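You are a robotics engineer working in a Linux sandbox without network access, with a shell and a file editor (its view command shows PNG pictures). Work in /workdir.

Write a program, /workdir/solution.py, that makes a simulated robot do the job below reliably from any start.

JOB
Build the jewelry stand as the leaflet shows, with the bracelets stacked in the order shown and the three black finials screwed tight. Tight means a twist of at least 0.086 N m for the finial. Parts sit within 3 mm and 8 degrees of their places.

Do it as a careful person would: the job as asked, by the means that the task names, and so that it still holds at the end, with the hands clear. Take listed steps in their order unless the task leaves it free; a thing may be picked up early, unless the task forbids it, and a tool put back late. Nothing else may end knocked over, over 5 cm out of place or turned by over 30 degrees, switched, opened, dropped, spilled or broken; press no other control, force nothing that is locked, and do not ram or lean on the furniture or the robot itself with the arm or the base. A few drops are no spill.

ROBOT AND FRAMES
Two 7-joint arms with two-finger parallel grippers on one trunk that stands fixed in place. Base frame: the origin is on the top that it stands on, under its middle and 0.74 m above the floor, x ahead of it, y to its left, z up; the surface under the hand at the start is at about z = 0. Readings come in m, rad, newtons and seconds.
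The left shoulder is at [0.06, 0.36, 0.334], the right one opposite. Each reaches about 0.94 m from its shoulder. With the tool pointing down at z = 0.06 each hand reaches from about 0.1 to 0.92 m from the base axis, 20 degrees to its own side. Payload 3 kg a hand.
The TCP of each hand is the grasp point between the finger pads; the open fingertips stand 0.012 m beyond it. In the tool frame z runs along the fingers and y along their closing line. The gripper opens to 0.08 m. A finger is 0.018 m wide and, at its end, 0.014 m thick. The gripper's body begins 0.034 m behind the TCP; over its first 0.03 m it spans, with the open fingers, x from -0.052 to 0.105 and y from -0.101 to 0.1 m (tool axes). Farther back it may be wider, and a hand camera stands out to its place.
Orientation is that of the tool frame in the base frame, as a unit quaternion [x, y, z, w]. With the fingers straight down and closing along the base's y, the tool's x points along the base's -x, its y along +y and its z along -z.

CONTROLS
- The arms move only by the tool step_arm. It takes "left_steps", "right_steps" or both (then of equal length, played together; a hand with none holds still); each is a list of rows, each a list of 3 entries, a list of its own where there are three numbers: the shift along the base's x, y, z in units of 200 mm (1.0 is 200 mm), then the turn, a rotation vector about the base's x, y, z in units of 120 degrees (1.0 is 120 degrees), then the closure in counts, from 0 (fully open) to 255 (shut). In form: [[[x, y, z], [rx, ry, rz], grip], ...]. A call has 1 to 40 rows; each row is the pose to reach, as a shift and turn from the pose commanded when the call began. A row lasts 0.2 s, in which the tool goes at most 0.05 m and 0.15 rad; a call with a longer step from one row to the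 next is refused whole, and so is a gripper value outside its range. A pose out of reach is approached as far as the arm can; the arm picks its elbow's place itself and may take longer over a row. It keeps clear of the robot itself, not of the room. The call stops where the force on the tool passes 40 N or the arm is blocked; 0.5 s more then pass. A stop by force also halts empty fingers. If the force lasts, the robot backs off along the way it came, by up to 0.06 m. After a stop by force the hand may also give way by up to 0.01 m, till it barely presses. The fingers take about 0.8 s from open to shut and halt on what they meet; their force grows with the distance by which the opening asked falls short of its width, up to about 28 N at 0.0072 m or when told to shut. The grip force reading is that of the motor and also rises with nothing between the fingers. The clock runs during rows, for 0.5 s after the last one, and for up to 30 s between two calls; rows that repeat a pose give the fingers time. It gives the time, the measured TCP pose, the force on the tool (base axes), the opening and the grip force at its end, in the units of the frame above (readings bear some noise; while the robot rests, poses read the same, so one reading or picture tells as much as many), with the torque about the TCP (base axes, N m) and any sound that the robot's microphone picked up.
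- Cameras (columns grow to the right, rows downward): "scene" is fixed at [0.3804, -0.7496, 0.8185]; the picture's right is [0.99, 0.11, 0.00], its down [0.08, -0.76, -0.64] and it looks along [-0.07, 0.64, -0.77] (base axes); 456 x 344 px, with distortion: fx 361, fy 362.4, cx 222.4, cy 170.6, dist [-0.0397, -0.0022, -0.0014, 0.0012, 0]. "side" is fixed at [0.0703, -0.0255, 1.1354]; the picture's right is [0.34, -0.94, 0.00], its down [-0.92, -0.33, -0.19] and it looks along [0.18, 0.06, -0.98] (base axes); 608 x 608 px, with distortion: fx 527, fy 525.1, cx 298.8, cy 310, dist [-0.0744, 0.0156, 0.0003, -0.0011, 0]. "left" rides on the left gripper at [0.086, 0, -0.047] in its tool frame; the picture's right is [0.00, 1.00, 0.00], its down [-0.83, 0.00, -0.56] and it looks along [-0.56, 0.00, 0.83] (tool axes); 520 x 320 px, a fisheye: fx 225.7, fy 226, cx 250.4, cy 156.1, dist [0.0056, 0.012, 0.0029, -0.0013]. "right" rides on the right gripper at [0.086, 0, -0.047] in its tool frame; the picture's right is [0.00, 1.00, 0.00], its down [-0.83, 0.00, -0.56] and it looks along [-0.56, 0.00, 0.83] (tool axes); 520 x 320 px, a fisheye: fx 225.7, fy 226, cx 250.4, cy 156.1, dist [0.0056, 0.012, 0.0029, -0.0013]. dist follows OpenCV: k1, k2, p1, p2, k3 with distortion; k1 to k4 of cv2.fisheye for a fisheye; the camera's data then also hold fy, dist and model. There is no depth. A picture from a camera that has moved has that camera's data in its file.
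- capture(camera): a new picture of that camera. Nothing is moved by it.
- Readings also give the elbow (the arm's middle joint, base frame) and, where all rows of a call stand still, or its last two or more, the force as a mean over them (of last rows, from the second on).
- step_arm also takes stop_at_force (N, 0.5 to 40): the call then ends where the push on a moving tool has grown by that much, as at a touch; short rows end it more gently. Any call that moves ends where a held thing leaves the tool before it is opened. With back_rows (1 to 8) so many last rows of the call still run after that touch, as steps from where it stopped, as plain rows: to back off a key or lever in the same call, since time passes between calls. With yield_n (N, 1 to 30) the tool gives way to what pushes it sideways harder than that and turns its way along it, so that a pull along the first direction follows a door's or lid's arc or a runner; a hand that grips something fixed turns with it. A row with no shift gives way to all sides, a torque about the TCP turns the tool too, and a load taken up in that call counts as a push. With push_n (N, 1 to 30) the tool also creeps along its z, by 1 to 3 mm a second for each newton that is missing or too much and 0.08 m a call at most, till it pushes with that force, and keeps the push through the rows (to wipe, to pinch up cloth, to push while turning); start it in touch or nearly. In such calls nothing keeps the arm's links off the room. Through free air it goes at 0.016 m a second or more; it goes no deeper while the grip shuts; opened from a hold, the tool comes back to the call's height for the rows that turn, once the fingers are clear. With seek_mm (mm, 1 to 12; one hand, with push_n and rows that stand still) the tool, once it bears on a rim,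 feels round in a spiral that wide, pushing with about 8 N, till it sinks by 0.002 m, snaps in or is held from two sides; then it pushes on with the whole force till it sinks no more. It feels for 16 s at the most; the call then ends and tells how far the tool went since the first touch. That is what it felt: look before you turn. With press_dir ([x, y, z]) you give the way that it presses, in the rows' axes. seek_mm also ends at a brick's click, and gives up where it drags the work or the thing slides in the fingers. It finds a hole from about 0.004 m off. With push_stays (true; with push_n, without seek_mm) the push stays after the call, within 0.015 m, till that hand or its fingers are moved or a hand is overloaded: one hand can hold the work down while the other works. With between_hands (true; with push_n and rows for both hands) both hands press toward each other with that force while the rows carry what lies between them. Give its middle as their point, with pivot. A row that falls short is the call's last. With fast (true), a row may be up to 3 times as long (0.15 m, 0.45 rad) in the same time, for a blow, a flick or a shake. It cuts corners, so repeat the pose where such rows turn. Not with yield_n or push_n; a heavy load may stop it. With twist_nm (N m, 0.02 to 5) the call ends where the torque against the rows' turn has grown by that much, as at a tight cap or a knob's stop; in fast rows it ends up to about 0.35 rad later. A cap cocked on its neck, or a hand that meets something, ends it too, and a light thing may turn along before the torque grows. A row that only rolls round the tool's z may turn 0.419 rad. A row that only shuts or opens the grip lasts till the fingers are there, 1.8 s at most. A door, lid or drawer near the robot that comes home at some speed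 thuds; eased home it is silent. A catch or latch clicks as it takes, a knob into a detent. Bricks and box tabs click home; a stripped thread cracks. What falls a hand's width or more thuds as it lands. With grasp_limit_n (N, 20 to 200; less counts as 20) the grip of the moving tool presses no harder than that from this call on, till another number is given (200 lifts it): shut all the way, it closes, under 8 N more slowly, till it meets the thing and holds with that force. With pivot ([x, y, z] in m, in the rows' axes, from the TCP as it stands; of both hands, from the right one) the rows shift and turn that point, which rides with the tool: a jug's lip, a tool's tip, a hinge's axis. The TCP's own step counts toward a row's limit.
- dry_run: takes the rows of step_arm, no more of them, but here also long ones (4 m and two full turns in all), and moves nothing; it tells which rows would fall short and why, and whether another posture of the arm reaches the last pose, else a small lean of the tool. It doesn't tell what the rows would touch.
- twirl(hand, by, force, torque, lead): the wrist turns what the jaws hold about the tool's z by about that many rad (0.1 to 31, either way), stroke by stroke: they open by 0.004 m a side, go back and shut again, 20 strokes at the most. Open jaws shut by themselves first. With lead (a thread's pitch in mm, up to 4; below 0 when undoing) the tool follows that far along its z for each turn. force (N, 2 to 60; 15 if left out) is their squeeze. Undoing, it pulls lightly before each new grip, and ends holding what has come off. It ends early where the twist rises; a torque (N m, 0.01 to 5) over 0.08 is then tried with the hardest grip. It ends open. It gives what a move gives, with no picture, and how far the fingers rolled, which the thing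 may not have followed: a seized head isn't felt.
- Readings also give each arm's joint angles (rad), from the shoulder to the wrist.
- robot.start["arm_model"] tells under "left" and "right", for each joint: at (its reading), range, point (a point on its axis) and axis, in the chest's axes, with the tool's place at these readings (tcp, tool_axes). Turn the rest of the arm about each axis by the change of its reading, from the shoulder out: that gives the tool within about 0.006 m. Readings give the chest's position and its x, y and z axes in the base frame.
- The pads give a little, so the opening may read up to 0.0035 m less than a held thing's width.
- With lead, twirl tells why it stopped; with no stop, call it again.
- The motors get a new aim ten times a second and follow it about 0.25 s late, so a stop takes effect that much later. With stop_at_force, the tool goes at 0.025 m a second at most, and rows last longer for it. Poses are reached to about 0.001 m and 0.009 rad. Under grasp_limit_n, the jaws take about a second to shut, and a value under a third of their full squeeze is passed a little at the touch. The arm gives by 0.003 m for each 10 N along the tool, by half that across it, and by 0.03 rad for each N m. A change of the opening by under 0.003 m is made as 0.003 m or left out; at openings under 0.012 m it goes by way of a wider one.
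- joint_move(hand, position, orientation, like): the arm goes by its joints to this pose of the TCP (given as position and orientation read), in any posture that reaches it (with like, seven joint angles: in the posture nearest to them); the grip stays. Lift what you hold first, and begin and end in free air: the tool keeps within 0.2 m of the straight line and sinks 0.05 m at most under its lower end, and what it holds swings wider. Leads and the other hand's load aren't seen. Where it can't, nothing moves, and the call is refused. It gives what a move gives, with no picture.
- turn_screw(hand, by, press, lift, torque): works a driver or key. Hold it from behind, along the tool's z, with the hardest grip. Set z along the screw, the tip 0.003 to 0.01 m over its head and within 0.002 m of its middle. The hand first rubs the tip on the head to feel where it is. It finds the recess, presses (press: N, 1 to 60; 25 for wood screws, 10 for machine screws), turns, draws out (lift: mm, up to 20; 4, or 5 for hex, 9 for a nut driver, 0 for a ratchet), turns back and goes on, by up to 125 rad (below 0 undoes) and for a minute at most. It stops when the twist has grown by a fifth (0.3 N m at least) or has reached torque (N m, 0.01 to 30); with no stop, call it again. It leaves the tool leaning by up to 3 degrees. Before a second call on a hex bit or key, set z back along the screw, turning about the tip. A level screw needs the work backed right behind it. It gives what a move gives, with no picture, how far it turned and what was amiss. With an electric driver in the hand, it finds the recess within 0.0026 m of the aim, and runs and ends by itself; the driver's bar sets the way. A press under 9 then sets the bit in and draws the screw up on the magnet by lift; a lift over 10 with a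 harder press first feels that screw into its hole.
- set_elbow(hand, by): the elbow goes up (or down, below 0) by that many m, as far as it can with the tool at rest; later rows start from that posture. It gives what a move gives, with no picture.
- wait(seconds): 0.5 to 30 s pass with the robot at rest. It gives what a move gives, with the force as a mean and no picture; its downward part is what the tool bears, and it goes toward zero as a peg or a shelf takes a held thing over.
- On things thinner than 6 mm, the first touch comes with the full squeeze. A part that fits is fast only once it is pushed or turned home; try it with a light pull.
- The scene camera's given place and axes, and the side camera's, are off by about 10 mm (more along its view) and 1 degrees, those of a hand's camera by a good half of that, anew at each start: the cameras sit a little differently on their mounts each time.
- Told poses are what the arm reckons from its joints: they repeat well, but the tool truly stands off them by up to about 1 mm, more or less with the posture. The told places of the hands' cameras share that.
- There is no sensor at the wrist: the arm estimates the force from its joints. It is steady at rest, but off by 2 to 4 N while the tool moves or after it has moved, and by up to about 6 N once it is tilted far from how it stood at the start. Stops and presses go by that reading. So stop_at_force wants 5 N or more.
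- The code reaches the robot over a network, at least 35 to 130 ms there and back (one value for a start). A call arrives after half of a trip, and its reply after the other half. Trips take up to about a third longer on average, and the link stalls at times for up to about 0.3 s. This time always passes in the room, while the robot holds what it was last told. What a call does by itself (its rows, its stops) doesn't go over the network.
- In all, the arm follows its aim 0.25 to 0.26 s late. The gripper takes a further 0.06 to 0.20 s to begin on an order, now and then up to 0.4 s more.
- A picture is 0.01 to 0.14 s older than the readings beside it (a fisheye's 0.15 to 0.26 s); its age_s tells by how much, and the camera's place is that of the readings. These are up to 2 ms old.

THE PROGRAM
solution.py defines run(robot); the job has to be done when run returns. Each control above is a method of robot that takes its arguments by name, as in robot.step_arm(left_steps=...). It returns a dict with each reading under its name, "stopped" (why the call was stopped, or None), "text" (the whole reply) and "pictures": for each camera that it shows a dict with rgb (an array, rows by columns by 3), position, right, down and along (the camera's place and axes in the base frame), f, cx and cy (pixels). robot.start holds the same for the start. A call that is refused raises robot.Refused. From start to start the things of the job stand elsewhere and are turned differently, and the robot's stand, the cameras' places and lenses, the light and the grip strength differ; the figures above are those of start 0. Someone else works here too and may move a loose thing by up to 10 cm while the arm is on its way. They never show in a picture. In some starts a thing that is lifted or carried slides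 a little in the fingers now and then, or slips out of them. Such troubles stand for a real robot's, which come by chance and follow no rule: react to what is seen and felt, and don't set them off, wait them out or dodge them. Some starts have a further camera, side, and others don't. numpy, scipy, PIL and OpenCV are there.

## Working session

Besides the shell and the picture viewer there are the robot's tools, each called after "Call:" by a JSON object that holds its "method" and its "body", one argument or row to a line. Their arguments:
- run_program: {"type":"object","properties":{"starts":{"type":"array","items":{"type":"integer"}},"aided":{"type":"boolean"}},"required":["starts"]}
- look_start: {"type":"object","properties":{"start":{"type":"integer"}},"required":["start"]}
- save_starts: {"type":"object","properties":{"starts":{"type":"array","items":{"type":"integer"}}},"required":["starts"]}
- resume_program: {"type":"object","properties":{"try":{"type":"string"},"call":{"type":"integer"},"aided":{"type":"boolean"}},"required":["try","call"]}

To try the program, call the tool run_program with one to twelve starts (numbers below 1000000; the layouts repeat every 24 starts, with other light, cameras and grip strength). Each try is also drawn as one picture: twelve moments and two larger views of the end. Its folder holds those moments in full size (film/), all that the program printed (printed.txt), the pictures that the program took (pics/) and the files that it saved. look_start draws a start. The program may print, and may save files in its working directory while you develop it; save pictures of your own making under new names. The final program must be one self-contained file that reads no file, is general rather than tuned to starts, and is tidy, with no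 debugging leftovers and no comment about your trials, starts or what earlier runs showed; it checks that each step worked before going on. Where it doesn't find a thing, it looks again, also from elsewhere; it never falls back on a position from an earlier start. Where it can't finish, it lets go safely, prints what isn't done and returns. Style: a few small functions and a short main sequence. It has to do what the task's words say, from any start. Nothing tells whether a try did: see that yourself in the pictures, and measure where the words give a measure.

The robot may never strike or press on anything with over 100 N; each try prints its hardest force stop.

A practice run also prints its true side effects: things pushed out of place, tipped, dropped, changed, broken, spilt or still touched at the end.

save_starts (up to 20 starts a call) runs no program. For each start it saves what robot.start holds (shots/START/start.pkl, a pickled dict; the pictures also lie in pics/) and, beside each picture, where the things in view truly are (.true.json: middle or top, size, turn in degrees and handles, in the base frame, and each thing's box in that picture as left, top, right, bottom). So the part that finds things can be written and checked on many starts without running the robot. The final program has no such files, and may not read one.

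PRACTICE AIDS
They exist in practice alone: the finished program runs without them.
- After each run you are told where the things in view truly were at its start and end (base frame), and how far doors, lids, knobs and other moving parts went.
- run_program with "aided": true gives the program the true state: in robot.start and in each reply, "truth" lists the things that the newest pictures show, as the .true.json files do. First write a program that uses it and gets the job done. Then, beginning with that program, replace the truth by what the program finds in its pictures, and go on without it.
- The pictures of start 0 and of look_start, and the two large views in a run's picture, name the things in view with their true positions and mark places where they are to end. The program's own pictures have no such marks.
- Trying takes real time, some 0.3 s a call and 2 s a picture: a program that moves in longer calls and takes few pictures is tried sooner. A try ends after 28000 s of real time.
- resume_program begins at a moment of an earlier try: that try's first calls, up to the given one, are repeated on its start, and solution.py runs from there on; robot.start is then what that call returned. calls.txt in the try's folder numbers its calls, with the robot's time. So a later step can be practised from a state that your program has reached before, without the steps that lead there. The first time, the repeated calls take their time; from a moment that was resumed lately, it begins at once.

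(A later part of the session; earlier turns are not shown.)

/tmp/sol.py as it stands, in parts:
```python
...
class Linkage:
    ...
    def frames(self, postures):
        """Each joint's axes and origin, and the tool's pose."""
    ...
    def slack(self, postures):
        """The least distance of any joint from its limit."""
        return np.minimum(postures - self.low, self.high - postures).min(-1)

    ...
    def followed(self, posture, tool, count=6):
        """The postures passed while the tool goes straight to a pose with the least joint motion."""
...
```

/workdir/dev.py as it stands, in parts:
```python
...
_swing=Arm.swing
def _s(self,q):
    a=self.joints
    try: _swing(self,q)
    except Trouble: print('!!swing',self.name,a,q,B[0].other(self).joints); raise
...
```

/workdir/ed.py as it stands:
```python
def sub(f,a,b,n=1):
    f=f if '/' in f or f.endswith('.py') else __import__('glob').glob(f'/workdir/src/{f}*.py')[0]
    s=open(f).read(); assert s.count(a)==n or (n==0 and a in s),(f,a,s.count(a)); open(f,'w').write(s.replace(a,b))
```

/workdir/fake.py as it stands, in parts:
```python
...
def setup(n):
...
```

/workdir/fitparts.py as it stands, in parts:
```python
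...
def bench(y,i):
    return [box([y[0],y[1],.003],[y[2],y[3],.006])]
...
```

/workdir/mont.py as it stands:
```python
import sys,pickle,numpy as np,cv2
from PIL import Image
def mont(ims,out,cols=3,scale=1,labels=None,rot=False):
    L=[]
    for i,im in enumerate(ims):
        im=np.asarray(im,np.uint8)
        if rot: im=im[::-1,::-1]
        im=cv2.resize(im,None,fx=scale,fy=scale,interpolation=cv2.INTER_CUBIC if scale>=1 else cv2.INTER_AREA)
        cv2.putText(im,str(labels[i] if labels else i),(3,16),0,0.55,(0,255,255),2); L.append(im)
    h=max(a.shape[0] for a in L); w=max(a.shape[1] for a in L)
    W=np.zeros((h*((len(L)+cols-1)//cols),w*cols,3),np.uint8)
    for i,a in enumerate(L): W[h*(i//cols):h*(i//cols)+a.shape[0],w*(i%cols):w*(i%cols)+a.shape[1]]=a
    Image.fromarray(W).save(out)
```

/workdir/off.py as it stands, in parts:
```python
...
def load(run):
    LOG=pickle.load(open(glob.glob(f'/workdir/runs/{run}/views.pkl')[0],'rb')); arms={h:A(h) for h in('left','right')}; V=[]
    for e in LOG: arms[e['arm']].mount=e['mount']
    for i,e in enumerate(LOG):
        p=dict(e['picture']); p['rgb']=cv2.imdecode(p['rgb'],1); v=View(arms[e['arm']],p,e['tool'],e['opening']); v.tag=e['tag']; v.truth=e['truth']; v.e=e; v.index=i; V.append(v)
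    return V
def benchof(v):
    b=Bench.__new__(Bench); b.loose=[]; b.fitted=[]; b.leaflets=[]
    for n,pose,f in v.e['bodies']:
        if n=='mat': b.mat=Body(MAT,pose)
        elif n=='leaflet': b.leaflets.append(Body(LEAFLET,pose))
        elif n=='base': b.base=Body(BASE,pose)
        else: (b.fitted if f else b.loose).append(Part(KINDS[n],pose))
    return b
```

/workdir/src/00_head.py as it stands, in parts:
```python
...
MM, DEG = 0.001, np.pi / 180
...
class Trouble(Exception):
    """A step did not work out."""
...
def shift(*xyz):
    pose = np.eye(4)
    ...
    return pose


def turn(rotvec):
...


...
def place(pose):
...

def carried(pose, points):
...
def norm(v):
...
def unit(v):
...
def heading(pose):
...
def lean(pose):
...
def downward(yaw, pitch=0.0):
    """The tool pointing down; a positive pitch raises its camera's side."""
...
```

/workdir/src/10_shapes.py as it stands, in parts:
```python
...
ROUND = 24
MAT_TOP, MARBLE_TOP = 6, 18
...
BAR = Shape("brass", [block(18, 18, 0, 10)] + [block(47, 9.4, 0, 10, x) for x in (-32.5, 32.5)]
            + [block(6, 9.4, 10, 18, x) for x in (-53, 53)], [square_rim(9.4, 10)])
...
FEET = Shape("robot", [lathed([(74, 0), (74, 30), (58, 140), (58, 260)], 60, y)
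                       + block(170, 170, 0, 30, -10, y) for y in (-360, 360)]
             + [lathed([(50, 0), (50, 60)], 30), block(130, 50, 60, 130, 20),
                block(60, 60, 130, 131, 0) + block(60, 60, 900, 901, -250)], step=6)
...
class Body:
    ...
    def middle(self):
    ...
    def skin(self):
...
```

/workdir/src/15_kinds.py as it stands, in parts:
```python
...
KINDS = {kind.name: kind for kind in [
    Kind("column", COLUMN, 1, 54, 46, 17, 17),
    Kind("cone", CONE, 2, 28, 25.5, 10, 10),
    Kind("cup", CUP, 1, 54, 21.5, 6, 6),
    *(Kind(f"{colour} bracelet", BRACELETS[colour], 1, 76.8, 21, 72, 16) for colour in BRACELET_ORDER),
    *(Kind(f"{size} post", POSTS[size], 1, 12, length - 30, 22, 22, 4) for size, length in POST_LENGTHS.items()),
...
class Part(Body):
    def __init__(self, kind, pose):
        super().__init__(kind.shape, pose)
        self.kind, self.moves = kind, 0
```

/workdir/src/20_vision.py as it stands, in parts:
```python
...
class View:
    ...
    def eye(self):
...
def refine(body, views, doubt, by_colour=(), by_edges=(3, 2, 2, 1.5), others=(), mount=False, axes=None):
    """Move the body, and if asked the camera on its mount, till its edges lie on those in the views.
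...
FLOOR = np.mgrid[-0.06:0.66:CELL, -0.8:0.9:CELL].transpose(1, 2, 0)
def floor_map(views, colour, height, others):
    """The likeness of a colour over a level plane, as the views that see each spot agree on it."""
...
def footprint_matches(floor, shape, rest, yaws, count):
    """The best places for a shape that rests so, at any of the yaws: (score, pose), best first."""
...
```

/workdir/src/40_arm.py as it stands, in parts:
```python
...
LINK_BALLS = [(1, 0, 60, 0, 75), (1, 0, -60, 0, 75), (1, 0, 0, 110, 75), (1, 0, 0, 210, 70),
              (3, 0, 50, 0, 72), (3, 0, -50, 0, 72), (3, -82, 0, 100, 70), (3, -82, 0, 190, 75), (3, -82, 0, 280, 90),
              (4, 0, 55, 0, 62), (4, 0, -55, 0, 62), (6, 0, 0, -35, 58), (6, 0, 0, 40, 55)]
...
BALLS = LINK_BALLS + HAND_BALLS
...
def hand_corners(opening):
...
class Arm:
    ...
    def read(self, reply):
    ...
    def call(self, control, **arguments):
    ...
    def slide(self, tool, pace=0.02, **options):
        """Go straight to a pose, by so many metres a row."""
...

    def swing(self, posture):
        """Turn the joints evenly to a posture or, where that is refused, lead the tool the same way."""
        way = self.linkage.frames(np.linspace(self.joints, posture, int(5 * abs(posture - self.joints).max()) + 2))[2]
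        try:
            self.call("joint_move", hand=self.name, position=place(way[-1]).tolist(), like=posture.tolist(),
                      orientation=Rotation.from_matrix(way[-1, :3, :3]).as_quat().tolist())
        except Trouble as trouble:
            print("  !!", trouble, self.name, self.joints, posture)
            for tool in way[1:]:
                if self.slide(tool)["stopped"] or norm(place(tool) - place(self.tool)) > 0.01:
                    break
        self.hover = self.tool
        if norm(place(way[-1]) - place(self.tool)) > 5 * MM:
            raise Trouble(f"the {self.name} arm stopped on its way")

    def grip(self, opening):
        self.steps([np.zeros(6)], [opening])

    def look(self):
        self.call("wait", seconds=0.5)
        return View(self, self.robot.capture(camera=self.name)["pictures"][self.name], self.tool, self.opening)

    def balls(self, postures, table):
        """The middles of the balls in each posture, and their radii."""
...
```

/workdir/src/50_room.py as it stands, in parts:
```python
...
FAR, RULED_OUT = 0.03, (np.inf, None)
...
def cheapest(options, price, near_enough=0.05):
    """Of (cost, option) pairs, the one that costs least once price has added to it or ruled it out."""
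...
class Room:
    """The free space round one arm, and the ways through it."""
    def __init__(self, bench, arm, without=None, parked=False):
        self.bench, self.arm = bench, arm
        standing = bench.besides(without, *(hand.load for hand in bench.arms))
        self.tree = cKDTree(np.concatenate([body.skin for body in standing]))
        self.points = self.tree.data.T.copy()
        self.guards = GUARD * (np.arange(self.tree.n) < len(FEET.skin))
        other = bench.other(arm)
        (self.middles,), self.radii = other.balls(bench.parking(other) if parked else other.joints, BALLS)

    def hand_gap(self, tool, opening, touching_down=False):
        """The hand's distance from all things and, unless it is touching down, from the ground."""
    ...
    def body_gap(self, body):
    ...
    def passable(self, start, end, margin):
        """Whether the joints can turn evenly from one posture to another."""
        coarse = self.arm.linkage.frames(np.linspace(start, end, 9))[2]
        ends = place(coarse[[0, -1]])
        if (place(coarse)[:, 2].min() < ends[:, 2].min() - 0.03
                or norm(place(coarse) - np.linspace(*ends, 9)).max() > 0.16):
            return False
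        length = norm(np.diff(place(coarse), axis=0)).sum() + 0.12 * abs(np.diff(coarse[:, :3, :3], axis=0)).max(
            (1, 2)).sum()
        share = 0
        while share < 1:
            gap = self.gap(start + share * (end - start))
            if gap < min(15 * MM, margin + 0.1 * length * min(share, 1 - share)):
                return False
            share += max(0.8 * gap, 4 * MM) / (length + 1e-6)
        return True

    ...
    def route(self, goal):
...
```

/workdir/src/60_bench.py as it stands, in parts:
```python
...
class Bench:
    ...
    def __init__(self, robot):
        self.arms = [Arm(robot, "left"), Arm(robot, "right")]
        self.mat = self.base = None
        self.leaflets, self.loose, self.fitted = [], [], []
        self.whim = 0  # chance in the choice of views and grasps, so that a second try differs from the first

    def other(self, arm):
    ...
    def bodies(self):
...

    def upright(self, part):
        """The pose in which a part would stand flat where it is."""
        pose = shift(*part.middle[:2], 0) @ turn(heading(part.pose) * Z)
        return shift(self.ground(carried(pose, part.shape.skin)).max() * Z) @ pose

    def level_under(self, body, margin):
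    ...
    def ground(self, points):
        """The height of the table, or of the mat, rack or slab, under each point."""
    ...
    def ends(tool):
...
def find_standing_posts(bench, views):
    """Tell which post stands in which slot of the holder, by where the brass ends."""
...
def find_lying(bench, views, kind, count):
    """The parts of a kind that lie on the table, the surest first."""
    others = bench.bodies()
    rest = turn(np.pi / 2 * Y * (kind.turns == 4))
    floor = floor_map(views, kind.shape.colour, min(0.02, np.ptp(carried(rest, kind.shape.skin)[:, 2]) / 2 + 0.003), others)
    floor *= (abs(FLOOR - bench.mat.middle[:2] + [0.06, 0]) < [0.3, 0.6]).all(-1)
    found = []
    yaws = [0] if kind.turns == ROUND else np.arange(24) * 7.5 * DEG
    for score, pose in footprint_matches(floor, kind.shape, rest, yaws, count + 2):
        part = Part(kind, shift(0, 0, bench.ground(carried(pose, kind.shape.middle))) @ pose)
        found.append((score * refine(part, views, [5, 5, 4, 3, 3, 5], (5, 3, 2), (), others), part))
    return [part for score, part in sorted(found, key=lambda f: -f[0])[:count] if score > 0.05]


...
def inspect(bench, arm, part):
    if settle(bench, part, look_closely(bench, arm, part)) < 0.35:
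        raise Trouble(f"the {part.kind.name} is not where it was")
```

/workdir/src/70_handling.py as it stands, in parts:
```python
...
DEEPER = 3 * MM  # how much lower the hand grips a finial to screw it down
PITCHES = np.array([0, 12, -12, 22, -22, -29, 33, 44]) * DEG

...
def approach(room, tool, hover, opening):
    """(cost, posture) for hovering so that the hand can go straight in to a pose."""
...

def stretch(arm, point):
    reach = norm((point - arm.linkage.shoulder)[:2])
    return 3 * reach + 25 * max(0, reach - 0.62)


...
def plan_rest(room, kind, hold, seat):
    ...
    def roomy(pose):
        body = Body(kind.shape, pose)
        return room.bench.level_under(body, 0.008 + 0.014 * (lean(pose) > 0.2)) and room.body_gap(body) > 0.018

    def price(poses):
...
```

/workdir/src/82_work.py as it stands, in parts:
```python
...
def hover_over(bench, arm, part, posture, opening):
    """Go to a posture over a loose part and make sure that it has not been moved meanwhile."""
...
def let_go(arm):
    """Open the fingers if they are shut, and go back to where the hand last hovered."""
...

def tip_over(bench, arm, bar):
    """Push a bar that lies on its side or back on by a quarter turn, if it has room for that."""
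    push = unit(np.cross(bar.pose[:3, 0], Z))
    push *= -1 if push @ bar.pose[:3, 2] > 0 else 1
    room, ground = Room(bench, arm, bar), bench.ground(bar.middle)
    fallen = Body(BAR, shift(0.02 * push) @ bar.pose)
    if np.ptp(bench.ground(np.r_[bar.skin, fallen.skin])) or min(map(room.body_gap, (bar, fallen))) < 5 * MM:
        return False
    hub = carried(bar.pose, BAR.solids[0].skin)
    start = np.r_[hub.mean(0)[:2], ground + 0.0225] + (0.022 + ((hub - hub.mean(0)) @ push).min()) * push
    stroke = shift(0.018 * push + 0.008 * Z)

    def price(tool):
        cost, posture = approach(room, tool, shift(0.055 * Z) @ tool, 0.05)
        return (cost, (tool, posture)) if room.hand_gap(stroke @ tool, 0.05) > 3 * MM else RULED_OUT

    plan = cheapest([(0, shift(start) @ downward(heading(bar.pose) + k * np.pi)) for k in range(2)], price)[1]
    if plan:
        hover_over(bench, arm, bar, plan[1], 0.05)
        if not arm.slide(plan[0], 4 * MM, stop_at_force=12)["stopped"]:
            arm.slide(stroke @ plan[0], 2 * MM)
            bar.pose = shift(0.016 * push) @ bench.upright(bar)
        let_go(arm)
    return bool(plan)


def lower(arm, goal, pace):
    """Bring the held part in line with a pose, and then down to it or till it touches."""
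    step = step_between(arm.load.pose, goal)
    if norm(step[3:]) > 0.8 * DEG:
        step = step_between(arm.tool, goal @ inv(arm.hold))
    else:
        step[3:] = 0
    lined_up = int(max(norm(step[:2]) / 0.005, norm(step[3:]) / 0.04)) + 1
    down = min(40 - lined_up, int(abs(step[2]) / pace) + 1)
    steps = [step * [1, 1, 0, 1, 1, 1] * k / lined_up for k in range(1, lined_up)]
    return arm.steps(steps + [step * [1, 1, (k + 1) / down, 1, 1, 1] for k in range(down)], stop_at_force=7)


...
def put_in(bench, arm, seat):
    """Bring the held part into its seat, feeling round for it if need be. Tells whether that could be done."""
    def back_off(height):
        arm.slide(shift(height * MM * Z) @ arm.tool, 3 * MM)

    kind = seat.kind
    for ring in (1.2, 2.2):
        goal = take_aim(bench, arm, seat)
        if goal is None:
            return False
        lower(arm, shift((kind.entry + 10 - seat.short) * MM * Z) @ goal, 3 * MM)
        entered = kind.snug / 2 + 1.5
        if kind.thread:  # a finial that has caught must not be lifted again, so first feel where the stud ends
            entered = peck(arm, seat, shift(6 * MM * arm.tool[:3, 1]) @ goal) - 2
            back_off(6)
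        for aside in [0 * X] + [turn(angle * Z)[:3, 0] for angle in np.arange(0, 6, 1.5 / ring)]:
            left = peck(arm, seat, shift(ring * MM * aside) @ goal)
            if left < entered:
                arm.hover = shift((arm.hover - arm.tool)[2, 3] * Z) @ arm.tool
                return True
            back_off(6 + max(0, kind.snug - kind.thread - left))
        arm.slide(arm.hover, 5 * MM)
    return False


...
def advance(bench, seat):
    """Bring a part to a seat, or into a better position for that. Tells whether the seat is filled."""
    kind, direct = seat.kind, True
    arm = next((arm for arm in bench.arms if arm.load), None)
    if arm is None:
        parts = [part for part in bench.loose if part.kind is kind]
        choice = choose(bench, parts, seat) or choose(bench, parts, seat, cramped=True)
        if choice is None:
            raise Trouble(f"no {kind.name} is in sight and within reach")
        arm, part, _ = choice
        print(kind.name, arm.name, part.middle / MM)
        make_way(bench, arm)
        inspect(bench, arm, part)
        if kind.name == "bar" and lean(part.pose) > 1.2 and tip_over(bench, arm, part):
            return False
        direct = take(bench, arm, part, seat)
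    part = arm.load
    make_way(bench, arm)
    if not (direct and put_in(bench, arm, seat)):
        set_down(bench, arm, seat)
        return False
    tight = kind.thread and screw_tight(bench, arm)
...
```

```bash
cd /workdir && python3 - <<'E'
from ed import sub
sub('60','''    floor *= (abs(FLOOR - bench.mat.middle[:2] + [0.06, 0]) < [0.3, 0.6]).all(-1)
''','''    floor *= (abs(FLOOR - bench.mat.middle[:2] + [0.06, 0]) < [0.3, 0.6]).all(-1) & (FLOOR[..., 0] > 0.07)
''')
sub('60','''        found.append((score * refine(part, views, [5, 5, 4, 3, 3, 5], (5, 3, 2), (), others), part))
    return [part for score, part in sorted(found, key=lambda f: -f[0])[:count] if score > 0.05]
''','''        score *= refine(part, views, [5, 5, 4, 3, 3, 5], (5, 3, 2), (), others)
        letdowns = sum(norm(spot - part.middle) < 0.02 for spot in bench.letdowns)
        if score > 0.05:
            found.append((score * 0.4 ** letdowns, part))
    return [part for _, part in sorted(found, key=lambda f: -f[0])[:count]]
''')
sub('60','''        self.whim = 0  #''','''        self.letdowns = []  # spots where a part seemed to lie but could not be had
        self.whim = 0  #''')
sub('60','''    def upright(self, part):''','''    def forget(self, *parts):
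        self.loose = [part for part in self.loose if part not in parts]
        self.letdowns += [part.middle for part in parts]

    def upright(self, part):''')
sub('60','''< 0.35:
        raise Trouble(f"the {part.kind.name} is not where it was")''','''< 0.35:
        bench.forget(part)
        raise Trouble(f"the {part.kind.name} is not where it was")''')
sub('82','''        if choice is None:
            raise''','''        if choice is None:
            bench.forget(*parts)
            raise''')
sub('off.py','b.leaflets=[]','b.leaflets=[]; b.letdowns=[]')
E
cat > f1.py <<'E'
# candidate scores in the first survey
from h1 import *
for run in sys.argv[1:]:
    V=[v for v in load(run) if v.tag=='cal']; A=load(run)[len(V)]; bench=benchof(A); views=V[2:]; bench.loose=[]
    bench.loose+=find_standing_posts(bench,views); out=[]
    for kind in KINDS.values():
        if kind.turns==4: continue
        others = bench.bodies(); rest=np.eye(4)
        floor = floor_map(views, kind.shape.colour, min(0.02, np.ptp(kind.shape.skin[:, 2]) / 2 + 0.003), others)
        floor *= (abs(FLOOR - bench.mat.middle[:2] + [0.06, 0]) < [0.3, 0.6]).all(-1) & (FLOOR[..., 0] > 0.07)
        F=[]
        for score, pose in footprint_matches(floor, kind.shape, rest, [0] if kind.turns == ROUND else np.arange(24) * 7.5 * DEG, kind.count + 2):
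            part = Part(kind, shift(0, 0, bench.ground(carried(pose, kind.shape.middle))) @ pose)
            F.append((score*refine(part, views, [5, 5, 4, 3, 3, 5], (5, 3, 2), (), others),part))
        F.sort(key=lambda f:-f[0]); bench.loose+=[p for _,p in F[:kind.count]]
        out.append('%s %.0f/%.0f'%(kind.name[:3],100*F[kind.count-1][0],100*F[kind.count][0]))
    print(run,*out,flush=True)
E
(python3 f1.py $(ls runs | grep ^019) > /tmp/o1 &  python3 f1.py $(ls runs | grep ^020 | grep -v 'start0$') > /tmp/o2; wait); cat /tmp/o1 /tmp/o2
```

```text
019_start0 col 25/3 con 33/10 cup 47/7 red 39/1 yel 48/4 tea 38/1 bar 23/5 fin 22/11
019_start11 col 25/2 con 30/3 cup 42/3 red 25/1 yel 48/2 tea 34/1 bar 26/3 fin 20/13
019_start3 col 25/3 con 29/5 cup 46/4 red 45/1 yel 41/2 tea 34/1 bar 25/2 fin 19/8
019_start5 col 28/3 con 33/4 cup 57/6 red 41/1 yel 48/5 tea 33/1 bar 38/3 fin 16/11
019_start6 col 22/5 con 36/11 cup 54/10 red 29/1 yel 63/3 tea 54/1 bar 27/7 fin 23/13
019_start9 col 25/1 con 38/11 cup 51/6 red 53/1 yel 57/2 tea 53/1 bar 38/3 fin 28/14
020_start1 col 28/1 con 38/11 cup 46/7 red 54/1 yel 60/3 tea 49/1 bar 33/4 fin 35/15
020_start10 col 23/5 con 30/9 cup 49/4 red 32/1 yel 45/4 tea 55/1 bar 28/3 fin 16/13
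020_start15 col 26/4 con 37/8 cup 54/4 red 49/1 yel 61/3 tea 40/1 bar 32/4 fin 22/16
020_start16 col 27/3 con 35/5 cup 51/8 red 45/1 yel 60/3 tea 44/1 bar 30/5 fin 22/9
020_start2 col 26/3 con 46/13 cup 52/5 red 34/1 yel 51/3 tea 42/1 bar 26/3 fin 30/14
020_start4 col 28/3 con 35/9 cup 42/3 red 38/1 yel 40/3 tea 36/1 bar 34/4 fin 20/8
020_start6 col 19/3 con 28/7 cup 43/8 red 18/1 yel 30/2 tea 28/1 bar 16/5 fin 16/5
```

```bash
cd /workdir && sed -i 's/F.append((score\*refine(part, views, \[5, 5, 4, 3, 3, 5\], (5, 3, 2), (), others),part))/F.append((score*refine(part, views, [5, 5, 4, 3, 3, 5], (5, 3, 2), (), others)*refine(part, views, [3,3,3,3,3,3], (), (2,1.5,1), others),part))/' f1.py && (python3 f1.py $(ls runs | grep ^019) > /tmp/o1 &  python3 f1.py 020_start10 020_start15 020_start2 020_start1 > /tmp/o2; wait); cat /tmp/o1 /tmp/o2
```

```text
019_start0 col 15/0 con 21/6 cup 28/3 red 24/0 yel 29/1 tea 24/0 bar 10/3 fin 16/0
019_start11 col 15/1 con 19/1 cup 26/1 red 16/0 yel 31/0 tea 22/0 bar 14/1 fin 12/7
019_start3 col 14/1 con 15/3 cup 27/1 red 27/0 yel 25/1 tea 21/0 bar 13/1 fin 10/5
019_start5 col 18/1 con 23/2 cup 41/2 red 25/0 yel 31/2 tea 22/0 bar 21/1 fin 11/8
019_start6 col 17/3 con 30/9 cup 39/5 red 22/0 yel 46/1 tea 41/0 bar 17/4 fin 20/8
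019_start9 col 20/0 con 29/8 cup 36/2 red 32/0 yel 43/0 tea 42/0 bar 21/1 fin 22/0
020_start10 col 18/1 con 24/7 cup 33/2 red 23/0 yel 32/1 tea 40/0 bar 18/1 fin 13/11
020_start15 col 20/1 con 28/1 cup 41/2 red 35/0 yel 46/1 tea 32/0 bar 20/1 fin 18/2
020_start2 col 17/1 con 32/9 cup 35/2 red 23/0 yel 36/1 tea 28/0 bar 14/1 fin 24/9
020_start1 col 23/0 con 32/9 cup 35/3 red 38/0 yel 46/1 tea 39/0 bar 17/1 fin 28/14
```

```bash
cd /workdir && sed -e 's/        out.append(.*/        kind.thread and out.append(str([(round(100*s),(p.middle*1000).astype(int).tolist(),round(min(norm(o.skin-p.middle).min() for o in others)*1000),round(min(coloured(p.skin,"black",[v],others) or 1 for v in views),2)) for s,p in F[1:4]]))/' f1.py > f2.py && (python3 f2.py 019_start5 019_start11 019_start6 > /tmp/o1 &  python3 f2.py 020_start10 020_start2 020_start1 > /tmp/o2; wait); cat /tmp/o1 /tmp/o2 | sed 's/np.float..//g'
```

```text
019_start5 [(11, [399, 207, 19], 23, (-0.0)), (11, [401, 249, 18], 21, (0.24)), (8, [458, -222, 16], 11, (-0.02))]
019_start11 [(15, [380, 131, 18], 25, (0.27)), (12, [364, 255, 19], 53, (0.3)), (7, [460, -213, 19], 11, (0.12))]
019_start6 [(26, [211, 340, 18], 30, (0.44)), (20, [377, 472, 18], 44, (0.32)), (8, [407, -103, 18], 8, (-0.12))]
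020_start10 [(19, [371, 254, 17], 52, (0.0)), (13, [431, 257, 18], 61, (-0.02)), (11, [416, -304, 17], 11, (0.2))]
020_start2 [(26, [249, 99, 17], 29, (-0.01)), (24, [340, 390, 11], 61, (0.33)), (9, [460, -255, 18], 10, (0.41))]
020_start1 [(31, [331, 396, 10], 128, (0.51)), (28, [341, 350, 16], 110, (0.55)), (14, [445, -209, 17], 11, (0.21))]
```

```bash
cd /workdir && cat > rf.py <<'E'
from fake import *
import re
r,b=setup(0); np.set_printoptions(precision=2)
for run in sys.argv[1:]:
  for f in sorted(glob.glob(f'runs/{run}*/printed.txt')):
    for l in open(f):
        if 'was refused' not in l or '!!' not in l: continue
        q=[np.array(x.split(),float) for x in re.findall(r'\[([^\]]*)\]',l)]; arm=b.arms['right' in l]; Q=np.linspace(q[0],q[1],30)
        T=arm.linkage.frames(Q)[2]; P=place(T); tree=cKDTree(FEET.skin)
        g=[tree.query(carried(t,hand_corners(.06)))[0].min()*1000 for t in T]
        m,rad=arm.balls(Q,BALLS); s=(norm(m[:,len(LINK_BALLS)-4:,None]-m[:,None,:4])-rad[:4]-rad[len(LINK_BALLS)-4:,None]).min((1,2))*1000
        print(f[5:16],arm.name[0],q[0],q[1],P[0],P[-1],'dev %.2f'%norm(P-np.linspace(P[0],P[-1],30)).max(),'feet %d %d %d self %d'%(g[0],min(g),g[-1],s.min()),'slack %.2f'%arm.linkage.slack(Q).min(),*q[2:])
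E
python3 rf.py 019 020 | tr -s ' '
```

```text
019_start0/ l [ 1.8 0.45 -0.77 2.88 0.74 -0.28 0.57] [ 0.6 -0.5 0. 2.3 0. 1.34 0.57] [0.37 0.16 0.08] [0.39 0.13 0.44] dev 0.15 feet 173 146 333 self 51 slack 0.16
019_start3/ r [-0. -0.5 0. 2.3 -0. 1.34 -0. ] [ 0.95 0.64 0.38 1.55 -0.27 1. -1.52] [ 0.46 -0.36 0.44] [0.28 0.31 0.2 ] dev 0.16 feet 327 110 110 self 240 slack 0.74
019_start9/ l [ 1.52 0.28 -0.62 2.88 0.61 -0.24 0.33] [ 0.6 -0.5 0. 2.3 0. 1.34 0.33] [0.38 0.14 0.08] [0.39 0.13 0.44] dev 0.11 feet 179 168 326 self 63 slack 0.16
020_start0/ l [ 1.18 0.24 -0.32 2.9 0.69 -0.32 0.11] [ 0.21 -0.53 0.48 2.97 0.07 0.34 0.52] [0.38 0.16 0.08] [0.38 0.16 0.23] dev 0.05 feet 177 176 187 self 70 slack 0.07
020_start0/ l [-1.58 0.11 2.43 2.47 2.48 -0.57 -1.85] [ 1.08 0.48 -0. 2.05 -0.1 0.98 -3.29] [0.38 0.16 0.23] [ 0.31 -0.09 0.08] dev 0.21 feet 188 145 145 self 133 slack 0.01
020_start0/ l [-0.32 1.05 1.6 1.98 1.85 -0.57 -3.64] [-0.25 -0.74 0.78 2.53 0.97 0.85 -1.65] [ 0.43 -0.12 0.26] [0.43 0.08 0.4 ] dev 0.08 feet 275 275 321 self 164 slack 0.01
020_start15 r [ 0.62 -0.5 -0.01 2.3 -0.01 1.34 -2.31] [-0.15 0.12 -0.08 2.99 -0.36 -0.12 0.12] [ 0.39 -0.13 0.44] [ 0.39 -0.4 0.06] dev 0.11 feet 331 131 131 self 77 slack 0.05
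020_start15 l [-0.53 0.23 0.31 2.62 0.76 0.61 -2.58] [-0.14 0.29 0.15 2.56 0.38 1.02 0.21] [0.44 0.4 0.07] [0.36 0.3 0.06] dev 0.02 feet 206 178 183 self 172 slack 0.42
020_start16 l [ 0.15 0.14 -0.1 2.88 -0.18 0.9 -0.05] [ 0.6 -0.3 0. 1.8 0. 1.64 -0.05] [0.23 0.37 0.06] [0.43 0.11 0.56] dev 0.13 feet 64 64 443 self 108 slack 0.16
020_start2/ l [ 1.44 0.36 -0.45 2.88 0.76 -0.42 0.33] [ 0.6 -0.5 0. 2.3 0. 1.34 0.33] [0.37 0.15 0.08] [0.39 0.13 0.44] dev 0.13 feet 174 158 326 self 66 slack 0.16
```

```bash
cd /workdir
python3 - <<'E'
from ed import sub
s=open('src/40_arm.py').read()
a=s.index('    def swing'); b=s.index('    def grip')
s=s[:a]+'''    def swing(self, posture):
        """Turn the joints evenly to a posture, or else lead the tool the same way. Tells whether either can be done."""
        linkage, led = self.linkage, [self.joints]
        way = linkage.frames(np.linspace(self.joints, posture, int(5 * abs(posture - self.joints).max()) + 2))[2][1:]
        try:
            self.call("joint_move", hand=self.name, position=place(way[-1]).tolist(), like=posture.tolist(),
                      orientation=Rotation.from_matrix(way[-1, :3, :3]).as_quat().tolist())
        except Trouble as trouble:
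            for tool in way:
                led.append(linkage.followed(led[-1], tool, 2)[-1])
            print("  !!", trouble, self.name, self.joints, posture, led[-1])
            if abs(led[-1] - posture)[3:].max() > 0.6 or linkage.slack(np.array(led[1:])).min() < 0:
                return False
            for tool in way:
                if self.slide(tool)["stopped"] or norm(place(tool) - place(self.tool)) > 0.01:
                    break
        self.hover = self.tool
        if norm(place(way[-1]) - place(self.tool)) > 5 * MM:
            raise Trouble(f"the {self.name} arm stopped on its way")
        return True

'''+s[b:]
open('src/40_arm.py','w').write(s)
sub('dev.py','    try: _swing(self,q)','    try: return _swing(self,q)')
sub('50','''        self.bench, self.arm = bench, arm
''','''        self.bench, self.arm, self.refused = bench, arm, []
''')
sub('50','''        if (place(coarse)[:, 2].min() < ends[:, 2].min() - 0.03
''','''        if (any(norm(np.r_[start, end] - leg) < 0.05 for leg in self.refused)
                or place(coarse)[:, 2].min() < ends[:, 2].min() - 0.03
''')
sub('50','''        if goal is None:
            raise Trouble(f"the {self.arm.name} arm cannot get there")
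        for posture in self.route(goal):
            self.arm.swing(posture)
''','''        while goal is not None and len(self.refused) < 12:
            for posture in self.route(goal):
                if not self.arm.swing(posture):
                    self.refused.append(np.r_[self.arm.joints, posture])
                    break
            else:
                return
        raise Trouble(f"the {self.arm.name} arm cannot get there")
''')
sub('60','''        letdowns = sum(norm(spot - part.middle) < 0.02 for spot in bench.letdowns)
        if score > 0.05:
            found.append((score * 0.4 ** letdowns, part))
''','''        doubts = (sum(norm(spot - part.middle) < 0.02 for spot in bench.letdowns)
                  + sum(norm(other.skin - part.middle).min() < 0.014 for other in bench.loose + bench.fitted))
        if score > 0.05:
            found.append((score * 0.4 ** doubts * refine(part, views, [3] * 6, (), (2, 1.5, 1), others), part))
''')
s=open('src/82_work.py').read()
a=s.index('def tip_over'); b=s.index('def lower')
s=s[:a]+'''def tip_over(bench, arm, bar):
    """Push a bar on by a quarter turn. Tells whether it lay where that can be done."""
    plan = plan_tip(Room(bench, arm, bar), bar)
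    if plan:
        tool, posture, push = plan
        hover_over(bench, arm, bar, posture, TIPPING)
        if not arm.slide(tool, 4 * MM, stop_at_force=12)["stopped"]:
            arm.slide(shift(push) @ tool, (4 + 8 * bench.whim) * MM)
            bar.pose = shift(push * [1, 1, 0]) @ bench.upright(bar)
        let_go(arm)
    return bool(plan)


'''+s[b:]
open('src/82_work.py','w').write(s)
sub('82','if kind.name == "bar" and lean(part.pose) > 1.2 and tip_over','if part.rolled and tip_over')
sub('15','''        self.kind, self.moves = kind, 0
''','''        self.kind, self.moves = kind, 0

    @property
    def rolled(self):
        """Whether this is a bar that lies on its side or back."""
        return self.shape is BAR and lean(self.pose) > 1.1
''')
sub('70','''def stretch(arm, point):''','''def plan_tip(room, bar):
    """(tool, posture over it, push) for tipping a rolled bar with a fingertip. Off the mat it would only slide."""
    way = unit(np.cross(bar.pose[:3, 0], Z))
    way *= -1 if way @ bar.pose[:3, 2] > 0 else 1
    fallen, hub = Body(BAR, shift(0.016 * way) @ bar.pose), carried(bar.pose, BAR.solids[0].skin)
    ground = room.bench.ground(np.r_[bar.skin, fallen.skin])
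    if abs(ground - MAT_TOP * MM).max() > MM or room.body_gap(fallen) < 5 * MM:
        return None
    start = np.r_[hub.mean(0)[:2], ground[0] + 0.016] + (TIPPING / 2 - 3 * MM + ((hub - hub.mean(0)) @ way).min()) * way
    push = 0.018 * way + 0.015 * Z

    def price(tool):
        cost, posture = approach(room, tool, shift(0.055 * Z) @ tool, TIPPING)
        return (cost, (tool, posture, push)) if room.hand_gap(shift(push) @ tool, TIPPING) > 3 * MM else RULED_OUT

    return cheapest([(0, shift(start) @ downward(heading(bar.pose) + yaw)) for yaw in (0, np.pi)], price)[1]


def stretch(arm, point):''')
sub('70','PITCHES =','TIPPING = 0.05  # the opening with which a bar is tipped over\nPITCHES =')
sub('70','''        body = Body(kind.shape, pose)
        return room.bench.level_under(body, 0.008 + 0.014 * (lean(pose) > 0.2)) and room.body_gap(body) > 0.018
''','''        part = Part(kind, pose)
        return (room.bench.level_under(part, 0.008 + 0.014 * (lean(pose) > 0.2)) and room.body_gap(part) > 0.018
                and (not part.rolled or plan_tip(room, part)))
''')
E
python3 - <<'E'
from h1 import *
import fake
V=load('020_start2'); L=open('runs/020_start2/printed.txt').read()
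r,fb=fake.setup(2)
for m in list(re.finditer(r'hover v(\d+)',L))[-4:]:
    v=V[int(m[1])]; b=benchof(v); b.arms=fb.arms; b.whim=0; bar=[p for p in b.loose if p.rolled][0]; arm=b.arms[v.e['arm']=='right']
    room=Room(b,arm,bar,parked=True); print(bar.middle/MM,heading(bar.pose)/DEG,room.body_gap(bar),plan_tip(room,bar) is not None,norm((bar.middle-arm.linkage.shoulder)[:2]))
E
```

```text
[357.4 298.7  15.1] 30.262305057943237 0.03 False 0.3035891194980419
[356.5 298.   15. ] 29.944465768595958 0.03 False 0.3028495227411189
[356.  297.6  15.1] 30.24885708115769 0.03 False 0.3024266853985253
[356.8 297.7  14.8] 30.184323362343374 0.03 False 0.3032163071451652
```

```bash
cd /workdir && ls && wc -l src/* && cat all3.sh build.sh
```

```text
__pycache__
all3.sh
build.sh
cam.py
dev.py
dims.py
e1.py
e2.py
e3.py
e4.py
ed.py
explib.py
f1.py
f2.py
fake.py
fin.py
fitbase.py
fitbase2.py
fithand.py
fitparts.py
h1.py
h2.py
h3.py
h4.py
h5.py
h6.py
h7.py
mont.py
off.py
p.sh
pics
pk.py
res.py
rf.py
rs.py
runs
s1.py
shots
solution.py
src
start0
t.py
t1.py
t2.py
t3.py
t4.py
t5.py
t6.py
tab.py
tab.txt
tab2.py
v
v.py
vis0.py
xbase.npy
xleft.npy
   87 src/00_head.py
  150 src/10_shapes.py
   36 src/15_kinds.py
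  181 src/20_vision.py
   70 src/30_kin.py
  108 src/40_arm.py
  156 src/50_room.py
  289 src/60_bench.py
  231 src/70_handling.py
   35 src/80_fit.py
  313 src/82_work.py
 1656 total
(timeout 550 python3 t3.py $(seq 0 11) > /tmp/a & timeout 550 python3 t3.py $(seq 12 23) > /tmp/b; wait; cat /tmp/a /tmp/b) 2>&1 | sed -E 's/ (medi|shor|bar|cone|colu|cup|tall)[LR]p-?[12]2( |$)/ /g;s/ (medi|shor|bar|cone)[LR]p-?[12]2( |$)/ /g'
#!/bin/bash
# build.sh [extra.py]: concatenate modules (and a dev file) into solution.py
cd /workdir; cat src/[0-9]*.py $@ > solution.py; python3 -m py_compile solution.py && wc -l solution.py
```

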